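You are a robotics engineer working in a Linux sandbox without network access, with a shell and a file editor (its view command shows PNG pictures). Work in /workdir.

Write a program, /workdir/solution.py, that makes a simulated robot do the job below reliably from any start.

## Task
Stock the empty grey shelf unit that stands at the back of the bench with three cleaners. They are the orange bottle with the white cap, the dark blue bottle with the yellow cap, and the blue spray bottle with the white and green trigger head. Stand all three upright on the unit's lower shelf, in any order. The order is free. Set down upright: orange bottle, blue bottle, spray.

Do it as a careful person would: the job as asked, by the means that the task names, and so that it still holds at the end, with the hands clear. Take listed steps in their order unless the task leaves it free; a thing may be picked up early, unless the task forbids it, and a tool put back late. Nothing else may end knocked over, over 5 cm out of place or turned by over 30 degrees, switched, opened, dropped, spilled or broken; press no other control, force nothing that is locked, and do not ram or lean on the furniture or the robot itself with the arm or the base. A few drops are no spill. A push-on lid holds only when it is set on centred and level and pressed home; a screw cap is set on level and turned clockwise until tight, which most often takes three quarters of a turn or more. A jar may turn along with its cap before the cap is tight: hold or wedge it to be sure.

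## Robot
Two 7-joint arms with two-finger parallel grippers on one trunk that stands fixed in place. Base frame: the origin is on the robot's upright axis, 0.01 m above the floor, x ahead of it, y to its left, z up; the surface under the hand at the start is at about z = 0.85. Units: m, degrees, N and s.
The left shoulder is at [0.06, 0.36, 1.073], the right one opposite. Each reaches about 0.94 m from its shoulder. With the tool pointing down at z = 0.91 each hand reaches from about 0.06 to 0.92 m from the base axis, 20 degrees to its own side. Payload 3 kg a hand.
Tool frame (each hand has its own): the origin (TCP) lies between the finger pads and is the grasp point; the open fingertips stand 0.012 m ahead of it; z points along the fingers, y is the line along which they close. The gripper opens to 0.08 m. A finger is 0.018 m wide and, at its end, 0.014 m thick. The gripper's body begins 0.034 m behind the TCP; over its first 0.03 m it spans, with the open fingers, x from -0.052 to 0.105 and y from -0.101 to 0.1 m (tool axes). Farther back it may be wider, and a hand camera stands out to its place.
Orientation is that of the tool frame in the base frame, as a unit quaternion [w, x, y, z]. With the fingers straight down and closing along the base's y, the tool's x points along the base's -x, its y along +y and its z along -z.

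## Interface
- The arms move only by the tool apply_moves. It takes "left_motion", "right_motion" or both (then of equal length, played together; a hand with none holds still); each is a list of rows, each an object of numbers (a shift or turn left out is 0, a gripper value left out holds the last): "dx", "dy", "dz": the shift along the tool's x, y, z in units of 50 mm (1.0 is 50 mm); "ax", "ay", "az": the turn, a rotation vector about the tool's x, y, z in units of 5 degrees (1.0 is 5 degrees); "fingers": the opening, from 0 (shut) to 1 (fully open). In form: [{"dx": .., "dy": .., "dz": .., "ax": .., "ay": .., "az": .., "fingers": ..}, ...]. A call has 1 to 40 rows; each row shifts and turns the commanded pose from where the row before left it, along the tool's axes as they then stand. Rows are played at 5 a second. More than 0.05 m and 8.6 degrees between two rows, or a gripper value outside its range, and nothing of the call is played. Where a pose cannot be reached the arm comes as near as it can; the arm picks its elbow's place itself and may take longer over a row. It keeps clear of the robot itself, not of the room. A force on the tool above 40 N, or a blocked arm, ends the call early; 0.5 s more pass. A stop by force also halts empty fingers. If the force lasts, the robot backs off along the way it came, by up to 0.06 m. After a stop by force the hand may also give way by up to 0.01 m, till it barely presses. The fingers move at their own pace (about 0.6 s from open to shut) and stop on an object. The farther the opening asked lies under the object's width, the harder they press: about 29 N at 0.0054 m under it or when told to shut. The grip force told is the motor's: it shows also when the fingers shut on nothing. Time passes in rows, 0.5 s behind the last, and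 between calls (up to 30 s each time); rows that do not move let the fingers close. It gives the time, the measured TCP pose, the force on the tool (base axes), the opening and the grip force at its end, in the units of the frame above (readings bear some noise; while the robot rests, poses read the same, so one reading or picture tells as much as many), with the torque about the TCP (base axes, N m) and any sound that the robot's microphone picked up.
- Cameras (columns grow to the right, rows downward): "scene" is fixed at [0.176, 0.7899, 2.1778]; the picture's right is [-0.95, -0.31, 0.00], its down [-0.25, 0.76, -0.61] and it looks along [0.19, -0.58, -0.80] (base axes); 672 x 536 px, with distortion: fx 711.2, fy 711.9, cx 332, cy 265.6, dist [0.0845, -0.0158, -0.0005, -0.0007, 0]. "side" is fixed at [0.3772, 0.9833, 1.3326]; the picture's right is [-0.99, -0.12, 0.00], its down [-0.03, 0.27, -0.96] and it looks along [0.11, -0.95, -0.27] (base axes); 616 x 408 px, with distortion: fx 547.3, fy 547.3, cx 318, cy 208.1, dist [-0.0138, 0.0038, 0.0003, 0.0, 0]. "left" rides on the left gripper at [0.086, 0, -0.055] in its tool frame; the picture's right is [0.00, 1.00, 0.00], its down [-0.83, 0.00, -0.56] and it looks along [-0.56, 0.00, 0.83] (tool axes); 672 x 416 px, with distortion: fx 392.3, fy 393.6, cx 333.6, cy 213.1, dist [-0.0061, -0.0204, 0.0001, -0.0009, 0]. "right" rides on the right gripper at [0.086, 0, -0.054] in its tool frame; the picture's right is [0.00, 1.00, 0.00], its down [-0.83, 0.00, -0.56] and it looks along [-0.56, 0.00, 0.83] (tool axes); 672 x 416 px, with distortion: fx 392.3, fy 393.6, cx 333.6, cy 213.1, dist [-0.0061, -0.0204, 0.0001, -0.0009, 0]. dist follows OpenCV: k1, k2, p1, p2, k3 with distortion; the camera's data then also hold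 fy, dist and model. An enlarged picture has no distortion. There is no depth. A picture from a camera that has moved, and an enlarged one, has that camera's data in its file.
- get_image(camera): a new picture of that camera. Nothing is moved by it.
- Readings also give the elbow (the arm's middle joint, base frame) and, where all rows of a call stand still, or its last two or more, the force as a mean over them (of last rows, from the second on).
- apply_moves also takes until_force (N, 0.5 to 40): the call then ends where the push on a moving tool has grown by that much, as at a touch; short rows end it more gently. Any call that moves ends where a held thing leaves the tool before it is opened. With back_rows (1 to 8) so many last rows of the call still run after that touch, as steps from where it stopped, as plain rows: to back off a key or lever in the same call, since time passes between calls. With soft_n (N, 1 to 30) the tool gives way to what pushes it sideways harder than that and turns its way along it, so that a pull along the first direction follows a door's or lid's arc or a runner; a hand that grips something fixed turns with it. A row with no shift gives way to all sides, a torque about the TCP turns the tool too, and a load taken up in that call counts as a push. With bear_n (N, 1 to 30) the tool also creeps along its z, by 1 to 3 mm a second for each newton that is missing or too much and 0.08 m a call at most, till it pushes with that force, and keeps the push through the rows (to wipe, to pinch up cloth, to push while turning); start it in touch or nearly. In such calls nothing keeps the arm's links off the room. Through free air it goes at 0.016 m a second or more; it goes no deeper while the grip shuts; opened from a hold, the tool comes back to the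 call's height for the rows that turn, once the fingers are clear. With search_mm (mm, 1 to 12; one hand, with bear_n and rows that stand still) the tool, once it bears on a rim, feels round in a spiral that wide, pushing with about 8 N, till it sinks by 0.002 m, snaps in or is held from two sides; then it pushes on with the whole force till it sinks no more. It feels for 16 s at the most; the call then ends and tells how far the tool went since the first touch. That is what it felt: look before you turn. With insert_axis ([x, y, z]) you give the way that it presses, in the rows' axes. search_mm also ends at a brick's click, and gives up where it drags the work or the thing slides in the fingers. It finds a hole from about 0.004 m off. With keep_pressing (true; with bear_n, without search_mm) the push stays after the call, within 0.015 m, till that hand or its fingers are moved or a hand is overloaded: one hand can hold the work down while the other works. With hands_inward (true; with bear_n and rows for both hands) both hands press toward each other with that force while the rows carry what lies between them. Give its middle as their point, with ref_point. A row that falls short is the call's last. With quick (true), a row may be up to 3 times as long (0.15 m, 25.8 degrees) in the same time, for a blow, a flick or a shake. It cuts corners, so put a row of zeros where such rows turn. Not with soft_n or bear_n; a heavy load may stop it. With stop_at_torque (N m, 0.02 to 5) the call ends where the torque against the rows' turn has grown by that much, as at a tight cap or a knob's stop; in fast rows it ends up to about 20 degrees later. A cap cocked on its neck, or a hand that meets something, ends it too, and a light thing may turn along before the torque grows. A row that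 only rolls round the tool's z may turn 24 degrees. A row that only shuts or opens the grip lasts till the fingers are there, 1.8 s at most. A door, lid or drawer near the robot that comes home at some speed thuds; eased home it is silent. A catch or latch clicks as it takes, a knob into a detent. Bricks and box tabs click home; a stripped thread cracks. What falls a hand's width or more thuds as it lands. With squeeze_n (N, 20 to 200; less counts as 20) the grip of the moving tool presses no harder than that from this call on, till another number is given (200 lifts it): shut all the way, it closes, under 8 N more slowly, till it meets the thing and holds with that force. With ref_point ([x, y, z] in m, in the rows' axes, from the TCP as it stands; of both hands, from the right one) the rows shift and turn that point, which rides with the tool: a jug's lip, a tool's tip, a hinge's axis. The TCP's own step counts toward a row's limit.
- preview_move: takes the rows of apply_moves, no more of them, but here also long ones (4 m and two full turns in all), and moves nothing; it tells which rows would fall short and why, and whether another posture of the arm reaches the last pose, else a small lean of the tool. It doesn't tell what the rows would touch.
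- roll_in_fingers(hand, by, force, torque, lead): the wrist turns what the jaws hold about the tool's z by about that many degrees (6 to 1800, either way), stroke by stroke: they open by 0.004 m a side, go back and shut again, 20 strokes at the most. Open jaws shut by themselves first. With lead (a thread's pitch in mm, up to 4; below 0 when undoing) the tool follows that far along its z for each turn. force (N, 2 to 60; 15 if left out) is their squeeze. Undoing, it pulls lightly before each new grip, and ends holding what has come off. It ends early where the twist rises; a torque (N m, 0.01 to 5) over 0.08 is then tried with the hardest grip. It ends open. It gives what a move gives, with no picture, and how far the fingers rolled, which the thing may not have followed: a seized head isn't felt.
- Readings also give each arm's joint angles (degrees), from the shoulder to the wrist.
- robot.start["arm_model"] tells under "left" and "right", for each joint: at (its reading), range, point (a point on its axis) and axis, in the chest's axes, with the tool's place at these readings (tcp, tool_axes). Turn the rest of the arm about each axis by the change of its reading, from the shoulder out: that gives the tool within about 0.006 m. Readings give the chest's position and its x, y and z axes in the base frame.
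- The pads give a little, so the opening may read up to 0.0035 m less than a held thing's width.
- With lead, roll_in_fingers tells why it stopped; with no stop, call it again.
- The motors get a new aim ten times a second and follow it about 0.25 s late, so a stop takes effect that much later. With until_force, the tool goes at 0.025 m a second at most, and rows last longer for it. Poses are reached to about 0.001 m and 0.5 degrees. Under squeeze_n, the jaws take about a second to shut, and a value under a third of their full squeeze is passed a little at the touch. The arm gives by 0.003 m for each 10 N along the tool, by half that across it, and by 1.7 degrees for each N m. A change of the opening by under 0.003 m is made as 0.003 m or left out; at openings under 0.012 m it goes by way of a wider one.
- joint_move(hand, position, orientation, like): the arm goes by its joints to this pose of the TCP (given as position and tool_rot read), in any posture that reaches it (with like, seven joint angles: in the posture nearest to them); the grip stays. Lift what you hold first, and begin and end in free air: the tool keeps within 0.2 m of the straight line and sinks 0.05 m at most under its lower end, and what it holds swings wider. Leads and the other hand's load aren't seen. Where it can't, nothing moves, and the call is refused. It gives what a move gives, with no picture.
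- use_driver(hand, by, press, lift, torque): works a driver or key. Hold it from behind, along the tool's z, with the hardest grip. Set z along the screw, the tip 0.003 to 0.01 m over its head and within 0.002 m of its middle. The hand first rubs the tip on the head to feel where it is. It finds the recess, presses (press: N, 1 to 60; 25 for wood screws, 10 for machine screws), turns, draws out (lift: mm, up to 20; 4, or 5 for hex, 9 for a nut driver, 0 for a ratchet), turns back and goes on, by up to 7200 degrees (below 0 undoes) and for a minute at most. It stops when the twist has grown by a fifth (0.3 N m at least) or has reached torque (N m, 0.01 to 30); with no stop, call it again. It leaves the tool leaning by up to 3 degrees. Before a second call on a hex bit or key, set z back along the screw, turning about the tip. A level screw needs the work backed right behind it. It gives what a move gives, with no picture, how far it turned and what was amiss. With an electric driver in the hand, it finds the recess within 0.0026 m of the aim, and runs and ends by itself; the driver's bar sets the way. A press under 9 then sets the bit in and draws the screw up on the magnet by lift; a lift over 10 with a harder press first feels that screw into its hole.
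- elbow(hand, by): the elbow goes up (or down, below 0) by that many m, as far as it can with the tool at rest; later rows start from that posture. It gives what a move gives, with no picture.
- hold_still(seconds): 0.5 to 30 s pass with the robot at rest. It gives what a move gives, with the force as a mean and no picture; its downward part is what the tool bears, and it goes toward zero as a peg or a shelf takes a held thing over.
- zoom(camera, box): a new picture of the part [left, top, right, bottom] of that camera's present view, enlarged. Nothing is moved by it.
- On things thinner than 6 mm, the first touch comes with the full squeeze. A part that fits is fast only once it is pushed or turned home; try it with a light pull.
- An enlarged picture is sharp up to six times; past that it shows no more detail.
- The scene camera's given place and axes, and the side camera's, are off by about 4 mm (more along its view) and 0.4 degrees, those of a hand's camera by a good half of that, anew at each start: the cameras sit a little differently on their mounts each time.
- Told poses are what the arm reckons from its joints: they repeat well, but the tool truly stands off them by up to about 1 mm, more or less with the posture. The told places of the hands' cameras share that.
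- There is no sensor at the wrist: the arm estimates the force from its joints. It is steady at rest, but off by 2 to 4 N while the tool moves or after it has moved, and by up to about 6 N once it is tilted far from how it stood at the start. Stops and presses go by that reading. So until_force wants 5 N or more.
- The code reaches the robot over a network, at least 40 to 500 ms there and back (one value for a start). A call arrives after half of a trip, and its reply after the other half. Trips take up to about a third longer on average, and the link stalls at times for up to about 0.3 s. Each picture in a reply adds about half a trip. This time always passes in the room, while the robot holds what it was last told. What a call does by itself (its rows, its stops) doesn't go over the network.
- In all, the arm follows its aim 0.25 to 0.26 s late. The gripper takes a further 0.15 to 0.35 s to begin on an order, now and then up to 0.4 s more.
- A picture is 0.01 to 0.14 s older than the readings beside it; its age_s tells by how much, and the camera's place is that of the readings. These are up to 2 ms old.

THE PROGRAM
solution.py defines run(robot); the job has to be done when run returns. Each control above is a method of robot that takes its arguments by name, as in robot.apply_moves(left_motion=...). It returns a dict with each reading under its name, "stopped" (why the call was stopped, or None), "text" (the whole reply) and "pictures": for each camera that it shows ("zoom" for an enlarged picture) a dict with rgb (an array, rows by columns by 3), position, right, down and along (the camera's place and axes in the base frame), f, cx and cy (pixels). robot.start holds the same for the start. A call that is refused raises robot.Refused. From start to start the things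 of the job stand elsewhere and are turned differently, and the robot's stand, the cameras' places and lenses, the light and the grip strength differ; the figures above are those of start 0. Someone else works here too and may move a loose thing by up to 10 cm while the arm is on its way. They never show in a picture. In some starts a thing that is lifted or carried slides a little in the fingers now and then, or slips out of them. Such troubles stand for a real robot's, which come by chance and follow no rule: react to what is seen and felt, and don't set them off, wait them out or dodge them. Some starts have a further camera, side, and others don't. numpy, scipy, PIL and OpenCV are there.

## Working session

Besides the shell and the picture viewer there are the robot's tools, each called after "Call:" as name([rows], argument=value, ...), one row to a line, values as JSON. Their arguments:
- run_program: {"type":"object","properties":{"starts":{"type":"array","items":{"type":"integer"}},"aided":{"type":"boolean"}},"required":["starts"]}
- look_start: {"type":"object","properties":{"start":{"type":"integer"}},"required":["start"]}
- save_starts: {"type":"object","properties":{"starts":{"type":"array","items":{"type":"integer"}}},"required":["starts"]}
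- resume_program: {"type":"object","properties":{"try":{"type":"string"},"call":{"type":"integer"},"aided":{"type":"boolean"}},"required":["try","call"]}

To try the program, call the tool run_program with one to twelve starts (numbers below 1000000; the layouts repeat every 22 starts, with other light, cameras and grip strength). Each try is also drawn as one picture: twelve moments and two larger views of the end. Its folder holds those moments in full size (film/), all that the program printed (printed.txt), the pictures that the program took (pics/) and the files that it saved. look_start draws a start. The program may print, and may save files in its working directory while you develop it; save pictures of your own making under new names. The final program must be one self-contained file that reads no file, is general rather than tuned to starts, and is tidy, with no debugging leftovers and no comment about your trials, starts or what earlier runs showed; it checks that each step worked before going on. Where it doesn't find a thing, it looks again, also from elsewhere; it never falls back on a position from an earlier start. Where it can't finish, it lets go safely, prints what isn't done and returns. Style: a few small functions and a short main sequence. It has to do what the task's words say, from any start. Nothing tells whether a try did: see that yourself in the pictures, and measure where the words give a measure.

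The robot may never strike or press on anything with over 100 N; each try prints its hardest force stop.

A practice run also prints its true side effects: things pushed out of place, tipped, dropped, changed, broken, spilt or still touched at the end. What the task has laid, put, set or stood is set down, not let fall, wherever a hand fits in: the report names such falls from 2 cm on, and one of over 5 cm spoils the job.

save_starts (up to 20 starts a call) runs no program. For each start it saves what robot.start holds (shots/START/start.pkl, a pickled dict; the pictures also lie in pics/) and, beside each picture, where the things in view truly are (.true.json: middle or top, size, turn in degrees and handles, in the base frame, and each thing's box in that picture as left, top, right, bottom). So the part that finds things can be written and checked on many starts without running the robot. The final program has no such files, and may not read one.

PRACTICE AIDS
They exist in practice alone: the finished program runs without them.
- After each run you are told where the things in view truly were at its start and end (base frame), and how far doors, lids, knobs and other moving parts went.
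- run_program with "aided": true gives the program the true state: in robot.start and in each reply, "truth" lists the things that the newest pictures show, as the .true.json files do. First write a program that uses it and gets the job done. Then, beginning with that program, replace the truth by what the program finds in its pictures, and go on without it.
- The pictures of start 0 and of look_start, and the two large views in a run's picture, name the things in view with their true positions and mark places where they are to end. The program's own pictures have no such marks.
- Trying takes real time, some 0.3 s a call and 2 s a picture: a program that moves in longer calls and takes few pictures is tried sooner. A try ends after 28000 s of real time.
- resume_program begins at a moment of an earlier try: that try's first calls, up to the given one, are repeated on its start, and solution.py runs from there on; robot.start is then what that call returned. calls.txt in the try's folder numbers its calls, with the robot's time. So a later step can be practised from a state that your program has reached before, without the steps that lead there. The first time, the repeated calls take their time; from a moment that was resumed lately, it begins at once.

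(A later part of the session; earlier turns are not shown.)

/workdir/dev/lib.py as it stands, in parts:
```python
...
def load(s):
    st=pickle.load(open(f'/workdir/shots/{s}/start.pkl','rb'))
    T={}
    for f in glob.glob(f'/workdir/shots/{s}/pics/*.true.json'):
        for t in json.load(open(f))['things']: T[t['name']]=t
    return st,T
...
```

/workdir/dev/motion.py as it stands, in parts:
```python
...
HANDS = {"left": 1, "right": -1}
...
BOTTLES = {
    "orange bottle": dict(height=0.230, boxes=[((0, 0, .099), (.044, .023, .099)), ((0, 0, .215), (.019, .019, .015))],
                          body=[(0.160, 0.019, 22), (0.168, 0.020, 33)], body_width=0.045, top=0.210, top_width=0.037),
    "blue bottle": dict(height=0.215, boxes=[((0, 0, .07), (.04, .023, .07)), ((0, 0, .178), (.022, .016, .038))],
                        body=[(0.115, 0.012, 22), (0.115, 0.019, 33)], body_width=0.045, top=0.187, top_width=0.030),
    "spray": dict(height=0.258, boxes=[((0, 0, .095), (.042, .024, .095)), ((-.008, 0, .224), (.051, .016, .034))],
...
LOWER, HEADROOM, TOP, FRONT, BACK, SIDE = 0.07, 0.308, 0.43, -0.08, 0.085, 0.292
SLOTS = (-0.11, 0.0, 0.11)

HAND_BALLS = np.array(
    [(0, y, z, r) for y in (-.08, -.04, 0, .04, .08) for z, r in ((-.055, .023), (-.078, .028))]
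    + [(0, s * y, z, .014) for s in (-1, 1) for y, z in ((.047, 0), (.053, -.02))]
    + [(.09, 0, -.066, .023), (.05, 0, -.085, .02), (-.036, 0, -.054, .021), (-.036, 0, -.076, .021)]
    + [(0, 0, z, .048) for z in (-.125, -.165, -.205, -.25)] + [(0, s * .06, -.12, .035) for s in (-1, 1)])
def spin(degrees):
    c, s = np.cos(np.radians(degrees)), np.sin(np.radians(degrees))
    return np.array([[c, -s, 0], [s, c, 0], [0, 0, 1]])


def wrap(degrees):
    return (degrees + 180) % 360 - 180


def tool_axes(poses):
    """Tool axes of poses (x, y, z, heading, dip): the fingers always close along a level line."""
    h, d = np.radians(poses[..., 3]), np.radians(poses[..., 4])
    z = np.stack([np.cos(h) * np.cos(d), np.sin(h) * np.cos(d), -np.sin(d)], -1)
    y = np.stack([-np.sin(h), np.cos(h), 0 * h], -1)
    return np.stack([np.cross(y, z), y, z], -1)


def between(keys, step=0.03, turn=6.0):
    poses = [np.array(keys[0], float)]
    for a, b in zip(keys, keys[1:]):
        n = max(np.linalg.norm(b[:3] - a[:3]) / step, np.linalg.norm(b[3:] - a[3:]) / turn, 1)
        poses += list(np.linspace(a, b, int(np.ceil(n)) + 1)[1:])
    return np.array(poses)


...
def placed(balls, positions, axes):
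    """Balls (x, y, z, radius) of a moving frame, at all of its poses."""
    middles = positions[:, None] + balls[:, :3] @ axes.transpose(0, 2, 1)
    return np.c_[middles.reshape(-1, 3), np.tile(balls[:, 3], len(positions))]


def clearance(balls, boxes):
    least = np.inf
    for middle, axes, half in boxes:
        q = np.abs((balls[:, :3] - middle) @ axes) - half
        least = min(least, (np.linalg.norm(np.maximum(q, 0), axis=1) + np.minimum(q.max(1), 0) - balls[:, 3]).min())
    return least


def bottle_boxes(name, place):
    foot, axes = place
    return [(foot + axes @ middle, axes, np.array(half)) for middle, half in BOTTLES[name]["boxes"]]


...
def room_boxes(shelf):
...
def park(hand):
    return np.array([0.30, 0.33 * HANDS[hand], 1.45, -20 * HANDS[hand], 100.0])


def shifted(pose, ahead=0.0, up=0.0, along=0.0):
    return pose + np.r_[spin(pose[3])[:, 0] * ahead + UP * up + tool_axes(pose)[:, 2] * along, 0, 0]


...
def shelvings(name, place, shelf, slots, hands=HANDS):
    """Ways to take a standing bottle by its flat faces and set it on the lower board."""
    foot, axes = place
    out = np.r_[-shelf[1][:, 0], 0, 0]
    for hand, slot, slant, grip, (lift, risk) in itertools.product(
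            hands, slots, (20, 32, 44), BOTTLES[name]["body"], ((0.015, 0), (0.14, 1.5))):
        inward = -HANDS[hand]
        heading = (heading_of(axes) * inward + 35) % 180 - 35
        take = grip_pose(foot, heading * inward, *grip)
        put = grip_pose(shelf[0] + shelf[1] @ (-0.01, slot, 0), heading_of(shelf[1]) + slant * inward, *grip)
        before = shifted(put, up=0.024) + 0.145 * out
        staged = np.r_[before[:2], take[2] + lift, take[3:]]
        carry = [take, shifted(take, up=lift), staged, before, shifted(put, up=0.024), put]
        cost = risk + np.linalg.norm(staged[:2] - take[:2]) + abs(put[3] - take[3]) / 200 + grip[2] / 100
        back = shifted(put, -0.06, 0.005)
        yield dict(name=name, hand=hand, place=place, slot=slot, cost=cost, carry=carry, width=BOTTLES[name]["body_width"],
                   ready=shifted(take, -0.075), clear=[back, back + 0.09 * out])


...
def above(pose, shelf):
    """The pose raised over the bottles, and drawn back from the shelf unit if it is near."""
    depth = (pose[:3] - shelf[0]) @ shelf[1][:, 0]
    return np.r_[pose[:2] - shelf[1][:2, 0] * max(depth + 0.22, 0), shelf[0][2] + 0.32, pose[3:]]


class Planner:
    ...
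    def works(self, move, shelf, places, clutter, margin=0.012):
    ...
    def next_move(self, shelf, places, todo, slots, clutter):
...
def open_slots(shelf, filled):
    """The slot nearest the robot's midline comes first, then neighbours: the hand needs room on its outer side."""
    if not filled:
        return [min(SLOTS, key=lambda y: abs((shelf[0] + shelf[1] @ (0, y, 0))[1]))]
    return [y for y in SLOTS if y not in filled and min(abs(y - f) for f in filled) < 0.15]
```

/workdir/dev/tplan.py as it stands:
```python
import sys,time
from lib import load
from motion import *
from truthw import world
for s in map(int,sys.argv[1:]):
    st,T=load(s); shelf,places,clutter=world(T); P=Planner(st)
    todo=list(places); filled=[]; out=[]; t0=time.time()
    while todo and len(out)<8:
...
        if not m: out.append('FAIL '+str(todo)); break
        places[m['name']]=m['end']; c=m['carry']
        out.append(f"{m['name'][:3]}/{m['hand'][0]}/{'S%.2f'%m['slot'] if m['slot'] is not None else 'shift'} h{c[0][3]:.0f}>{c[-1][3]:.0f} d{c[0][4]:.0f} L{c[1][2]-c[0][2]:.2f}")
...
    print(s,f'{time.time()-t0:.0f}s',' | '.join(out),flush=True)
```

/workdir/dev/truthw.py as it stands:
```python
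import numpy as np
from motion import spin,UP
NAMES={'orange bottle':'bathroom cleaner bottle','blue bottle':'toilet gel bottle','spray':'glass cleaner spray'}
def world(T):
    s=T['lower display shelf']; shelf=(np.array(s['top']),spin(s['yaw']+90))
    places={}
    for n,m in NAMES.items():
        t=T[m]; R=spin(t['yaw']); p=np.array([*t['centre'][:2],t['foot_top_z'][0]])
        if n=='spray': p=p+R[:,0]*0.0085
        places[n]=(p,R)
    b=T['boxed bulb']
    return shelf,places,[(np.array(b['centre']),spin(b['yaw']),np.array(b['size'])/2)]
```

```bash
cd /workdir/dev; cat > tdiag.py <<'EOF'
import sys,time,collections
from lib import load
import motion
from motion import *
from truthw import world
import inspect
C=collections.Counter()
def tracer(frame,event,arg):
    if frame.f_code.co_name not in('works','follow'): return None
    frame.f_trace_lines=False
    def loc(fr,ev,a):
        if ev=='return':
            if fr.f_code.co_name=='follow':
                if a is None:
                    L=fr.f_locals; tracer.why=('reach' if 'room' not in L or np.linalg.norm(L['error'])>=0.002 or L['room'].min()>=6 else 'j%d'%(L['room'].argmin()+1))+'@%d'%(10*len(L['track'])//len(L['poses']))
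            else:
                m=fr.f_locals['move']; ln=inspect.getsourcelines(motion)[0][fr.f_lineno-2].strip()[:70]
                C[(m['name'],m['hand'],'shelve' if m['slot'] is not None else 'shift','OK' if a else (tracer.why if 'track is None' in ln else ln))]+=1
        return loc
    return loc
for s in map(int,sys.argv[1:]):
    st,T=load(s); shelf,places,clutter=world(T); P=Planner(st)
    todo=list(places); filled=[]
    while todo:
        m=P.next_move(shelf,places,todo,open_slots(shelf,filled),clutter)
        if not m:
            C.clear(); sys.settrace(tracer); P.next_move(shelf,places,todo,open_slots(shelf,filled),clutter); sys.settrace(None)
            print(s,todo,filled)
            for k,v in sorted(C.items()): print('  ',k,v)
            break
        places[m['name']]=m['end']
        if m['slot'] is not None: todo.remove(m['name']); filled.append(m['slot'])
EOF
OMP_NUM_THREADS=1 python3 tdiag.py 0 12 10 | cut -c1-150
```

```text
0 ['blue bottle'] [0.0, 0.11]
   ('blue bottle', 'left', 'shelve', 'if clearance(body, others + room) < margin:') 168
   ('blue bottle', 'left', 'shelve', 'if clearance(load, others) < margin or clearance(load, room[1:]) < -0.') 24
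   ('blue bottle', 'right', 'shelve', 'if clearance(body, others + room) < margin:') 132
   ('blue bottle', 'right', 'shelve', 'if clearance(load, others) < margin or clearance(load, room[1:]) < -0.') 12
   ('blue bottle', 'right', 'shelve', 'j1@5') 1
   ('blue bottle', 'right', 'shelve', 'j2@1') 4
   ('blue bottle', 'right', 'shelve', 'j3@9') 3
   ('blue bottle', 'right', 'shelve', 'j4@1') 1
   ('blue bottle', 'right', 'shelve', 'j4@2') 6
   ('blue bottle', 'right', 'shelve', 'j5@5') 3
   ('blue bottle', 'right', 'shelve', 'j5@7') 1
   ('blue bottle', 'right', 'shelve', 'j6@2') 19
   ('blue bottle', 'right', 'shelve', 'j6@3') 4
   ('blue bottle', 'right', 'shelve', 'j6@5') 4
   ('blue bottle', 'right', 'shelve', 'j6@7') 1
   ('blue bottle', 'right', 'shelve', 'reach@7') 1
12 ['orange bottle'] [0.0, -0.11]
   ('orange bottle', 'left', 'shelve', 'if clearance(body, others + room) < margin:') 192
   ('orange bottle', 'right', 'shelve', 'if clearance(body, others + room) < margin:') 192
10 ['orange bottle', 'blue bottle', 'spray'] []
   ('blue bottle', 'left', 'shelve', 'if clearance(body, others + room) < margin:') 108
   ('blue bottle', 'left', 'shelve', 'if clearance(load, others) < margin or clearance(load, room[1:]) < -0.') 84
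   ('blue bottle', 'right', 'shelve', 'if clearance(body, others + room) < margin:') 102
   ('blue bottle', 'right', 'shelve', 'if clearance(load, others) < margin or clearance(load, room[1:]) < -0.') 80
   ('blue bottle', 'right', 'shelve', 'j4@2') 1
   ('blue bottle', 'right', 'shelve', 'j6@2') 8
   ('blue bottle', 'right', 'shelve', 'j6@3') 1
   ('orange bottle', 'left', 'shelve', 'if clearance(body, others + room) < margin:') 72
   ('orange bottle', 'left', 'shelve', 'if clearance(load, others) < margin or clearance(load, room[1:]) < -0.') 120
   ('orange bottle', 'right', 'shelve', 'if clearance(body, others + room) < margin:') 82
   ('orange bottle', 'right', 'shelve', 'if clearance(load, others) < margin or clearance(load, room[1:]) < -0.') 96
   ('orange bottle', 'right', 'shelve', 'j4@2') 4
   ('orange bottle', 'right', 'shelve', 'j6@2') 6
   ('orange bottle', 'right', 'shelve', 'j6@3') 4
   ('spray', 'left', 'shelve', 'if clearance(body, others + room) < margin:') 127
   ('spray', 'left', 'shelve', 'if clearance(load, others) < margin or clearance(load, room[1:]) < -0.') 60
   ('spray', 'left', 'shelve', 'j6@5') 1
   ('spray', 'left', 'shelve', 'return False') 4
   ('spray', 'right', 'shelve', 'if clearance(body, others + room) < margin:') 143
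   ('spray', 'right', 'shelve', 'if clearance(load, others) < margin or clearance(load, room[1:]) < -0.') 48
   ('spray', 'right', 'shelve', 'reach@6') 1
```

```bash
cd /workdir/dev; cat > tdiag2.py <<'EOF'
import sys
from lib import load
from motion import *
from truthw import world
st,T=load(12); shelf,places,clutter=world(T); P=Planner(st)
todo=list(places); filled=[]
while True:
    m=P.next_move(shelf,places,todo,open_slots(shelf,filled),clutter)
    if not m: break
    places[m['name']]=m['end']
    if m['slot'] is not None: todo.remove(m['name']); filled.append(m['slot'])
name=todo[0]
goal=shelf[0] + shelf[1] @ (-0.2,0.11,-LOWER), shelf[1] @ spin(-35)
for m in shelvings(name,goal,shelf,[0.11],['left']):
    if m['cost']>1.5: continue
    P.works(m,shelf,places,clutter)
    keys=m['come']+m['carry']+m['leave'][1:]
    out=[]
    for i in range(len(keys)-1):
        poses=between(keys[i:i+2]); body=placed(HAND_BALLS,poses[:,:3],tool_axes(poses))
        for j,b in enumerate(room_boxes(shelf)+clutter+[box for n,p in places.items() if n!=name for box in bottle_boxes(n,p)]):
            c=clearance(body,[b])
            if c<0.012: out.append((i,j,round(float(c),3)))
    print(m['carry'][-1].round(2),out)
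EOF
OMP_NUM_THREADS=1 python3 tdiag2.py
```

```text
[  0.85   0.09   1.09 -18.    22.  ] [(6, 12, 0.007), (7, 12, 0.007)]
[  0.85   0.09   1.09 -18.    33.  ] [(6, 12, 0.006), (7, 12, 0.006)]
[  0.85   0.09   1.09 -30.    22.  ] [(8, 3, 0.01), (9, 3, 0.01)]
[  0.85   0.09   1.09 -30.    33.  ] [(6, 2, 0.012), (7, 2, 0.012), (8, 3, 0.011), (9, 3, 0.011)]
[  0.85   0.1    1.09 -42.    22.  ] [(8, 3, -0.012), (9, 3, -0.009)]
[  0.85   0.1    1.09 -42.    33.  ] [(6, 2, 0.003), (7, 2, 0.003), (8, 3, -0.012), (9, 3, -0.012)]
```

```bash
cd /workdir/dev; python3 - <<'EOF'
s=open('motion.py').read()
s=s.replace("SLOTS = (-0.11, 0.0, 0.11)","SLOTS = (-0.125, 0.0, 0.125)")
s=s.replace("(20, 32, 44), BOTTLES","(4, 14, 24, 34, 44), BOTTLES")
s=s.replace(", 33)]",", 35)]")
open('motion.py','w').write(s)
EOF
cat > aided_main.py <<'EOF'

NAMES={'orange bottle':'bathroom cleaner bottle','blue bottle':'toilet gel bottle','spray':'glass cleaner spray'}
class Rig:
    def __init__(self, robot):
        self.robot, self.now = robot, robot.start
        self.here = {h: np.r_[robot.start[h + "_position"], 0, 90] for h in HANDS}
        self.T={t['name']:t for t in robot.start['truth']}
    def rows(self, hand, poses, fingers=None):
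        p = np.array(self.now[hand + "_position"])
        R = Rotation.from_quat(self.now[hand + "_tool_rot"], scalar_first=True).as_matrix()
        out = []
        for pose, A in zip(poses, tool_axes(poses)):
            v = np.r_[R.T @ (pose[:3] - p) / 0.05, Rotation.from_matrix(R.T @ A).as_rotvec(degrees=True) / 5]
            out.append(dict(zip(("dx", "dy", "dz", "ax", "ay", "az"), map(float, v))))
            p, R = pose[:3], A
        return out
    def note(self,r):
        for t in r['truth']:
            o=self.T.get(t['name'])
            if o and 'size' in t and 'centre' in t and 'cap' not in t['name'] and np.linalg.norm(np.subtract(o['centre'],t['centre']))>0.002 and t['name']!=getattr(self,'held',None): print('   MOVED',t['name'],o['centre'],o['yaw'],'->',t['centre'],t['yaw'],t['tilt'],'t',r.get('time'))
            self.T[t['name']]=t
    def go(self, hand, keys, step=0.04, turn=7, **kw):
        poses = between([self.here[hand], *keys], step, turn)[1:]
        for i in range(0, len(poses), 40):
            self.now = self.robot.apply_moves(**{hand + "_motion": self.rows(hand, poses[i:i + 40])}, **kw)
            self.note(self.now)
            if self.now['stopped']: print('   stopped:',self.now['stopped'], '|', [l for l in self.now['text'].split('\n') if 'sound' in l or 'hear' in l]); break
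        self.here[hand] = np.r_[self.now[hand + "_position"], poses[-1][3:]]
        err=np.linalg.norm(self.here[hand][:3]-poses[-1][:3])
        if err>0.004: print('   short by',round(err,4))
        return self.now['stopped']
    def fingers(self, hand, v):
        self.now = self.robot.apply_moves(**{hand + "_motion": [dict(fingers=v)]}); self.note(self.now)
    def both(self,f):
        n=max(len(between([self.here[h],f(h)],0.04,7)) for h in HANDS)
        self.now=self.robot.apply_moves(**{h+'_motion':self.rows(h,np.linspace(self.here[h],f(h),n)[1:]) for h in HANDS})
        for h in HANDS: self.here[h]=f(h)
    def look(self,cams):
        for c in cams:
            r=self.robot.get_image(camera=c); self.note(r)
    def world(self):
        T=self.T
        s=T['lower display shelf']; shelf=(np.array(s['top']),spin(s['yaw']+90))
        places={}
        for n,m in NAMES.items():
            t=T[m]; R=spin(t['yaw']); p=np.array([*t['centre'][:2],t['foot_top_z'][0]])
            if n=='spray': p=p+R[:,0]*0.0085
            places[n]=(p,R)
        b=T['boxed bulb']
        return shelf,places,[(np.array(b['centre']),spin(b['yaw']),np.array(b['size'])/2)]
    def tell(self,what,hand,name):
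        t=self.T[NAMES[name]]; r=self.now
        rel=spin(self.here[hand][3]).T@(np.array(t['centre'])-r[hand+'_position'])
        print(f"   {what:8s} t={r['time']} rel={np.round(rel*1000)} yaw={wrap(t['yaw']-self.here[hand][3]):.0f} tilt={t['tilt']} gap={r[hand+'_finger_gap']} grip={r[hand+'_grip_force']} F={r[hand+'_ft_force']}")

def run(robot):
    rig=Rig(robot); P=Planner(robot.start)
    for v in [(0.45,0.25,1.40,-10,70),(0.38,0.2,1.47,-10,103)]:
        rig.both(lambda h: np.array(v,float)*[1,HANDS[h],1,HANDS[h],1]); rig.look(HANDS)
    rig.both(park); rig.look(['left','right','scene'])
    todo=list(BOTTLES); filled=[]
    for _ in range(12):
        if not todo: break
        shelf,places,clutter=rig.world()
        if any(rig.T[m]['tilt']>10 for m in NAMES.values()): print('TOPPLED'); break
        for h in HANDS: P.rest[h]=np.radians(rig.now[h+'_joint angles'])
        m=P.next_move(shelf,places,todo,open_slots(shelf,filled),clutter)
        if not m: print('NO PLAN'); break
        hand,name,c=m['hand'],m['name'],m['carry']
        print(name,hand,m['slot'],c[0].round(2),c[-1].round(2))
        rig.go(hand,m['come'][1:]); rig.look([hand])
        if np.linalg.norm(rig.world()[1][name][0]-places[name][0])>0.005:
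            rig.go(hand,m['come'][1::-1]); continue
        rig.go(hand,[c[0]],0.02); rig.look([hand]); rig.held=NAMES[name]; rig.tell('at',hand,name)
        rig.fingers(hand,0); rig.tell('shut',hand,name)
        lost=False
        for k in c[1:-1]:
            lost=rig.go(hand,[k],0.03,6); rig.tell('carry',hand,name)
            if lost: break
        if not lost:
            rig.look([hand])
            rig.go(hand,[shifted(c[-1],up=-0.012)],0.005,until_force=6); rig.tell('down',hand,name)
        rig.fingers(hand,1); rig.tell('open',hand,name)
        if lost:
            rig.look([hand,'scene'])
            rig.go(hand,[shifted(rig.here[hand],along=-0.07),shifted(rig.here[hand],-0.15),above(rig.here[hand],shelf),park(hand)])
        else:
            rig.go(hand,m['leave'][1:])
            if m['slot'] is not None: todo.remove(name); filled.append(m['slot'])
        rig.look(['scene']); rig.held=None
        print('   end',rig.T[NAMES[name]]['centre'],rig.T[NAMES[name]]['tilt'])
    v=(0.45,0.25,1.40,-10,70); rig.both(lambda h: np.array(v,float)*[1,HANDS[h],1,HANDS[h],1]); rig.look(HANDS)
    print('left over',todo)
EOF
cat motion.py aided_main.py > ../solution.py; export OMP_NUM_THREADS=1 OPENBLAS_NUM_THREADS=1; (timeout 560 python3 tplan.py $(seq 0 10) > o1.txt 2>&1 &  timeout 560 python3 tplan.py $(seq 11 21) > o2.txt 2>&1; wait); grep FAIL o1.txt o2.txt | cut -c1-200
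```

```text
o1.txt:4 7s FAIL ['orange bottle', 'blue bottle', 'spray']
o1.txt:10 11s ora/r/shift h126>5 d45 L0.28 | ora/r/S-0.12 h35>24 d35 L0.01 | FAIL ['blue bottle', 'spray']
o2.txt:11 13s blu/l/shift h-54>5 d65 L0.01 | blu/r/S-0.12 h35>24 d35 L0.02 | FAIL ['orange bottle', 'spray']
```

Call:
run_program(starts=[1,3], aided=true)

```text
start 1: the program ran to its end; ended at 158 s after 89 calls; force stops 1, the hardest at 40 N; side effects: none; picture: runs/007_start1/film.png
truly, at the start (base frame, m): bathroom cleaner bottle middle [0.392, 0.109, 0.969], turned -4.0 degrees; lower display shelf top [0.925, -0.073, 0.926], turned -92.0 degrees; toilet gel bottle middle [0.393, 0.014, 0.95], turned 67.0 degrees; glass cleaner spray middle [0.753, -0.088, 0.985], turned 10.0 degrees; front glass spray trigger middle [0.722, -0.093, 1.07], turned to -0.0 degrees (shut 0.0, open 20.0); bathroom cleaner cap middle [0.392, 0.109, 1.071], turned -4.0 degrees; boxed bulb middle [0.716, -0.311, 0.914], turned -80.0 degrees; print key middle [0.743, -0.517, 0.958], slid to -0.0 (shut 0.0, open 0.002); toilet gel cap middle [0.393, 0.014, 1.051], turned 67.0 degrees; clear key middle [0.741, -0.572, 0.958], slid to -0.0 (shut 0.0, open 0.002); labeller roll lid middle [0.828, -0.55, 0.962], turned to -0.0 degrees (shut 0.0, open 105.0)
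truly, at the end (base frame, m): bathroom cleaner bottle middle [0.392, 0.109, 0.969], turned -4.0 degrees; lower display shelf top [0.925, -0.073, 0.926], turned -92.0 degrees; toilet gel bottle middle [0.915, -0.073, 1.02], turned 31.0 degrees; glass cleaner spray middle [0.913, 0.046, 1.055], turned 32.0 degrees; bathroom cleaner cap middle [0.392, 0.109, 1.071], turned -4.0 degrees
truly, parts that move: front glass spray trigger turns from 0 (shut) to 20 (open) degrees: -0 at the start, -0 to -0 on the way, -0 at the end; print key slides from 0 (shut) to 2 (open) mm: -0 at the start, -0 to -0 on the way, -0 at the end; clear key slides from 0 (shut) to 2 (open) mm: -0 at the start, -0 to -0 on the way, -0 at the end; labeller roll lid turns from 0 (shut) to 105 (open) degrees: -0 at the start, -0 to -0 on the way, -0 at the end; left bench drawer slides from 0 (shut) to 330 (open) mm: 0 at the start, 0 to 0 on the way, 0 at the end
lt=0 gap=0.0286 grip=37.1 F=[-0.8, -1.5, -3.9]
   stopped: stopped in row 5 (right hand): the force on the tool changed by as much as was asked; the commanded pose now lies on the row's line, as far along as the tool got | []
   short by 0.0127
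   down     t=97.7 rel=[  1.   0. -93.] yaw=0 tilt=0 gap=0.0286 grip=36.8 F=[1.0, -0.4, -1.8]
   open     t=99.4 rel=[  2.   0. -94.] yaw=0 tilt=0 gap=0.0799 grip=0.1 F=[1.0, -0.7, 0.7]
   end [0.572, -0.199, 0.95] 0
blue bottle right None [ 0.57 -0.2   1.04  3.   65.  ] [ 0.73  0.    1.04  3.   65.  ]
   at       t=112.0 rel=[ -0.   0. -93.] yaw=30 tilt=0 gap=0.0799 grip=0.0 F=[-0.9, -2.7, 2.1]
   shut     t=114.3 rel=[ -0.  -0. -93.] yaw=30 tilt=0 gap=0.0292 grip=37.0 F=[-0.9, -2.1, 1.8]
   carry    t=115.2 rel=[ -0.   0. -92.] yaw=30 tilt=0 gap=0.0292 grip=36.5 F=[-0.3, -2.1, -3.1]
   carry    t=117.7 rel=[ -0.   0. -93.] yaw=30 tilt=0 gap=0.029 grip=36.6 F=[0.2, -1.2, -3.7]
   stopped: stopped in row 5 (right hand): the force on the tool changed by as much as was asked; the commanded pose now lies on the row's line, as far along as the tool got | []
   short by 0.0127
   down     t=119.9 rel=[ -0.  -0. -94.] yaw=30 tilt=0 gap=0.029 grip=37.1 F=[0.7, -0.9, -2.6]
   open     t=121.4 rel=[ -0.   1. -93.] yaw=30 tilt=0 gap=0.0799 grip=0.0 F=[0.5, -1.1, 0.8]
   end [0.728, 0.005, 0.95] 0
blue bottle right 0.0 [ 7.1e-01 -1.0e-02  9.7e-01  3.3e+01  3.5e+01] [ 0.9  -0.08  1.04 32.   35.  ]
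   short by 0.0049
   at       t=133.5 rel=[ 20.   0. -21.] yaw=0 tilt=0 gap=0.0799 grip=0.1 F=[-1.9, -1.8, 2.8]
   shut     t=136.0 rel=[ 19.  -1. -21.] yaw=0 tilt=0 gap=0.0421 grip=33.4 F=[-1.6, -2.2, 3.1]
   carry    t=137.1 rel=[ 19.  -0. -21.] yaw=0 tilt=1 gap=0.0421 grip=33.9 F=[-1.9, -0.9, -1.6]
   carry    t=138.4 rel=[ 19.   0. -20.] yaw=0 tilt=0 gap=0.0421 grip=33.7 F=[-2.4, -0.9, -2.6]
   carry    t=139.7 rel=[ 19.  -0. -20.] yaw=-1 tilt=0 gap=0.0421 grip=33.7 F=[-1.7, -1.5, -1.6]
   carry    t=141.4 rel=[ 19.  -0. -20.] yaw=-1 tilt=0 gap=0.0421 grip=33.8 F=[-2.3, -1.9, -1.2]
   stopped: stopped in row 8 (right hand): the force on the tool changed by as much as was asked; the commanded pose now lies on the row's line, as far along as the tool got | []
   short by 0.0119
   down     t=144.0 rel=[ 19.  -1. -20.] yaw=-1 tilt=0 gap=0.0421 grip=34.0 F=[-1.6, -1.0, 1.5]
   open     t=145.3 rel=[ 19.  -0. -21.] yaw=-1 tilt=0 gap=0.0799 grip=0.1 F=[-1.7, -1.4, 4.4]
   end [0.915, -0.073, 1.02] 0
NO PLAN
left over ['orange bottle']

start 3: the program ran to its end; ended at 73 s after 51 calls; force stops 0; side effects: none; picture: runs/007_start3/film.png
truly, at the start (base frame, m): bathroom cleaner bottle middle [0.405, 0.084, 0.982], turned -102.0 degrees; lower display shelf top [0.906, 0.038, 0.939], turned -84.0 degrees; toilet gel bottle middle [0.364, -0.179, 0.963], turned 151.0 degrees; glass cleaner spray middle [0.696, -0.076, 0.998], turned -30.0 degrees; front glass spray trigger middle [0.669, -0.06, 1.082], turned to -0.0 degrees (shut 0.0, open 20.0); bathroom cleaner cap middle [0.405, 0.084, 1.083], turned -102.0 degrees; boxed bulb middle [0.736, -0.245, 0.926], turned -72.0 degrees; toilet gel cap middle [0.364, -0.179, 1.064], turned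 151.0 degrees; print key middle [0.791, -0.428, 0.971], slid to -0.0 (shut 0.0, open 0.002); clear key middle [0.797, -0.482, 0.971], slid to -0.0 (shut 0.0, open 0.002); labeller roll lid middle [0.88, -0.448, 0.975], turned to -0.0 degrees (shut 0.0, open 105.0)
truly, at the end (base frame, m): bathroom cleaner bottle middle [0.714, 0.086, 0.891], turned -33.0 degrees; lower display shelf top [0.906, 0.038, 0.939], turned -84.0 degrees; toilet gel bottle middle [0.364, -0.179, 0.963], turned 151.0 degrees; glass cleaner spray middle [0.888, 0.045, 1.068], turned -38.0 degrees; toilet gel cap middle [0.364, -0.179, 1.064], turned 151.0 degrees
truly, parts that move: front glass spray trigger turns from 0 (shut) to 20 (open) degrees: -0 at the start, -0 to -0 on the way, -0 at the end; print key slides from 0 (shut) to 2 (open) mm: -0 at the start, -0 to -0 on the way, -0 at the end; clear key slides from 0 (shut) to 2 (open) mm: -0 at the start, -0 to -0 on the way, -0 at the end; labeller roll lid turns from 0 (shut) to 105 (open) degrees: -0 at the start, -0 to -0 on the way, -0 at the end; left bench drawer slides from 0 (shut) to 330 (open) mm: 0 at the start, 0 to 0 on the way, 0 at the end
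ilt=1 gap=0.0241 grip=27.6 F=[-2.6, -0.1, -2.5]
   stopped: stopped in row 5 (left hand): the force on the tool changed by as much as was asked; the commanded pose now lies on the row's line, as far along as the tool got | []
   short by 0.0122
   down     t=23.3 rel=[  -9.    2. -111.] yaw=0 tilt=0 gap=0.0241 grip=27.8 F=[-0.5, -0.3, -1.5]
   open     t=24.8 rel=[ -10.    2. -111.] yaw=0 tilt=0 gap=0.0798 grip=0.1 F=[-0.9, -0.5, 1.6]
   end [0.695, 0.096, 0.998] 0
spray left 0.0 [  0.69   0.1    0.98 -49.    22.  ] [  0.88   0.05   1.05 -38.    22.  ]
   short by 0.0052
   at       t=35.3 rel=[ 8. -0. 22.] yaw=0 tilt=0 gap=0.0798 grip=0.0 F=[-2.4, 1.8, 2.8]
   shut     t=37.5 rel=[ 9.  1. 22.] yaw=0 tilt=0 gap=0.0451 grip=27.3 F=[-2.7, 1.3, 2.7]
   carry    t=38.3 rel=[ 9.  1. 21.] yaw=0 tilt=0 gap=0.0451 grip=27.9 F=[-2.2, -0.2, -2.7]
   carry    t=39.5 rel=[ 8.  1. 22.] yaw=0 tilt=0 gap=0.0451 grip=28.4 F=[-3.2, 1.1, -1.7]
   carry    t=40.9 rel=[12.  1. 18.] yaw=0 tilt=4 gap=0.0445 grip=26.4 F=[-2.5, 0.2, -2.5]
   carry    t=42.6 rel=[12.  0. 19.] yaw=0 tilt=4 gap=0.0445 grip=25.6 F=[-2.3, -0.1, -1.6]
   stopped: stopped in row 7 (left hand): the force on the tool changed by as much as was asked; the commanded pose now lies on the row's line, as far along as the tool got | []
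   short by 0.016
   down     t=44.9 rel=[12.  1. 19.] yaw=0 tilt=3 gap=0.0445 grip=25.7 F=[-2.7, 0.0, 0.2]
   open     t=46.1 rel=[ 7.  2. 18.] yaw=0 tilt=1 gap=0.0801 grip=0.1 F=[-2.5, 0.1, 2.8]
   end [0.888, 0.045, 1.068] 0
orange bottle left None [  0.4    0.08   1.08 -42.    65.  ] [7.10e-01 2.00e-02 1.08e+00 1.10e+01 6.50e+01]
   at       t=57.2 rel=[  1.   0. -97.] yaw=-60 tilt=0 gap=0.0801 grip=0.1 F=[-2.7, 0.5, 1.3]
   shut     t=58.9 rel=[  1.   0. -97.] yaw=-60 tilt=0 gap=0.0367 grip=28.0 F=[-2.2, 0.4, 0.9]
   carry    t=59.8 rel=[ -0.   2. -97.] yaw=-60 tilt=0 gap=0.0367 grip=27.6 F=[-1.1, -0.3, -5.0]
   carry    t=62.7 rel=[ -29.   -5. -107.] yaw=-61 tilt=14 gap=0.0367 grip=27.5 F=[-3.5, 1.1, -0.4]
   stopped: stopped in row 2 (left hand): the force on the tool changed by as much as was asked; the commanded pose now lies on the row's line, as far along as the tool got | []
   short by 0.0245
   down     t=64.0 rel=[ -29.   -5. -107.] yaw=-61 tilt=14 gap=0.0367 grip=28.5 F=[-1.5, 0.8, 1.0]
   open     t=65.7 rel=[ -16.    8. -110.] yaw=-62 tilt=22 gap=0.0801 grip=0.1 F=[-1.2, 0.8, 0.6]
   end [0.714, 0.086, 0.891] 90
TOPPLED
left over ['orange bottle', 'blue bottle']
```

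```bash
cd /workdir; grep -v "as much as was asked" runs/007_start1/printed.txt | head -42 | cut -c1-260; echo ======; head -12 runs/007_start3/printed.txt | cut -c1-200
```

```text
spray left None [ 0.76 -0.09  1.1  10.   45.  ] [  0.73   0.06   1.1  -57.    45.  ]
   stopped: stopped in row 4 (left hand): the force on the tool passed its limit at 40 N (the readings are from after the stop); the commanded pose is now the measured one | []
   short by 0.0057
   at       t=15.3 rel=[  -5.    0. -115.] yaw=0 tilt=0 gap=0.0799 grip=0.0 F=[-0.6, 1.5, 1.3]
   shut     t=17.2 rel=[  -5.    0. -115.] yaw=0 tilt=0 gap=0.0239 grip=36.6 F=[0.0, 1.2, 0.5]
   carry    t=18.4 rel=[  -5.   -0. -115.] yaw=0 tilt=0 gap=0.0239 grip=36.8 F=[1.0, 0.7, -5.8]
   carry    t=21.6 rel=[  -4.    0. -115.] yaw=0 tilt=0 gap=0.0239 grip=36.4 F=[0.2, 1.2, -3.9]
   short by 0.0166
   down     t=23.4 rel=[  -3.   -0. -116.] yaw=0 tilt=0 gap=0.0239 grip=37.1 F=[0.2, 0.5, -1.6]
   open     t=25.1 rel=[  -4.    0. -116.] yaw=0 tilt=0 gap=0.0799 grip=0.2 F=[0.7, 0.7, 1.8]
   end [0.727, 0.063, 0.985] 0
spray left None [  0.73   0.06   1.1  -57.    45.  ] [ 0.73  0.06  1.1  53.   45.  ]
   short by 0.0041
   at       t=36.2 rel=[  -8.   -1. -115.] yaw=0 tilt=0 gap=0.0799 grip=0.1 F=[0.5, 1.5, 9.6]
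   shut     t=38.1 rel=[  -8.    0. -115.] yaw=0 tilt=0 gap=0.0239 grip=37.3 F=[0.8, 0.7, 9.4]
   short by 0.0061
   carry    t=39.0 rel=[  -7.   -1. -115.] yaw=0 tilt=1 gap=0.0239 grip=37.4 F=[-0.7, 2.0, -3.0]
   carry    t=43.5 rel=[  -8.   -0. -115.] yaw=0 tilt=0 gap=0.0239 grip=36.8 F=[0.5, 0.5, -6.0]
   short by 0.0166
   down     t=45.4 rel=[  -8.   -0. -115.] yaw=0 tilt=1 gap=0.0239 grip=36.9 F=[0.0, 0.6, -4.5]
   open     t=47.0 rel=[  -6.   -1. -116.] yaw=0 tilt=0 gap=0.0797 grip=0.2 F=[-0.6, -0.5, -0.8]
   end [0.727, 0.054, 0.985] 0
spray right 0.125 [7.2e-01 4.0e-02 9.6e-01 5.3e+01 3.5e+01] [ 0.9   0.04  1.03 32.   35.  ]
   at       t=58.9 rel=[15. -0. 25.] yaw=0 tilt=0 gap=0.0799 grip=0.1 F=[-1.5, -0.9, 3.0]
   shut     t=61.5 rel=[14.  0. 24.] yaw=0 tilt=0 gap=0.0443 grip=36.7 F=[-0.9, -1.2, 3.4]
   carry    t=62.6 rel=[14. -0. 25.] yaw=0 tilt=0 gap=0.0443 grip=36.7 F=[-1.7, -1.9, -1.5]
   carry    t=63.9 rel=[14.  0. 25.] yaw=0 tilt=0 gap=0.0443 grip=37.2 F=[-1.2, -2.3, -1.4]
   carry    t=65.5 rel=[14. -0. 24.] yaw=0 tilt=0 gap=0.0443 grip=36.7 F=[-2.0, -1.7, -2.1]
   carry    t=67.3 rel=[14.  0. 25.] yaw=0 tilt=0 gap=0.0443 grip=36.9 F=[-2.1, -0.1, -1.0]
   short by 0.0117
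   down     t=69.9 rel=[14. -0. 24.] yaw=0 tilt=0 gap=0.0443 grip=36.3 F=[-0.7, -2.1, 0.0]
   open     t=71.2 rel=[14. -0. 24.] yaw=0 tilt=0 gap=0.0799 grip=0.1 F=[-0.5, -2.2, 2.2]
   end [0.913, 0.046, 1.055] 0
blue bottle right None [3.90e-01 1.00e-02 1.04e+00 6.70e+01 9.00e+01] [ 0.57 -0.2   1.04 33.   90.  ]
   at       t=90.1 rel=[  1.   0. -94.] yaw=0 tilt=0 gap=0.0799 grip=0.1 F=[-0.6, -1.9, 1.1]
   shut     t=91.9 rel=[  0.   0. -94.] yaw=0 tilt=0 gap=0.0286 grip=37.1 F=[-0.5, -1.9, 0.9]
   carry    t=92.8 rel=[  1.   1. -93.] yaw=0 tilt=1 gap=0.0286 grip=37.3 F=[0.1, -2.3, -3.8]
   carry    t=95.6 rel=[  0.   0. -93.] yaw=0 tilt=0 gap=0.0286 grip=37.1 F=[-0.8, -1.5, -3.9]
   short by 0.0127
   down     t=97.7 rel=[  1.   0. -93.] yaw=0 tilt=0 gap=0.0286 grip=36.8 F=[1.0, -0.4, -1.8]
   open     t=99.4 rel=[  2.   0. -94.] yaw=0 tilt=0 gap=0.0799 grip=0.1 F=[1.0, -0.7, 0.7]
   end [0.572, -0.199, 0.95] 0
======
spray left None [  0.7   -0.08   1.11 -30.    65.  ] [  0.7    0.09   1.11 -49.    65.  ]
   at       t=16.9 rel=[  -9.    1. -111.] yaw=0 tilt=0 gap=0.0801 grip=0.1 F=[-2.4, -0.5, 1.4]
   shut     t=18.7 rel=[  -8.    0. -111.] yaw=0 tilt=0 gap=0.0241 grip=28.0 F=[-2.7, 0.0, 1.6]
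   carry    t=19.7 rel=[  -8.    1. -111.] yaw=0 tilt=0 gap=0.0241 grip=27.8 F=[-2.7, -1.0, -3.5]
   carry    t=21.5 rel=[ -10.    1. -112.] yaw=0 tilt=1 gap=0.0241 grip=27.6 F=[-2.6, -0.1, -2.5]
   stopped: stopped in row 5 (left hand): the force on the tool changed by as much as was asked; the commanded pose now lies on the row's line, as far along as the tool got | []
   short by 0.0122
   down     t=23.3 rel=[  -9.    2. -111.] yaw=0 tilt=0 gap=0.0241 grip=27.8 F=[-0.5, -0.3, -1.5]
   open     t=24.8 rel=[ -10.    2. -111.] yaw=0 tilt=0 gap=0.0798 grip=0.1 F=[-0.9, -0.5, 1.6]
   end [0.695, 0.096, 0.998] 0
spray left 0.0 [  0.69   0.1    0.98 -49.    22.  ] [  0.88   0.05   1.05 -38.    22.  ]
   short by 0.0052
```

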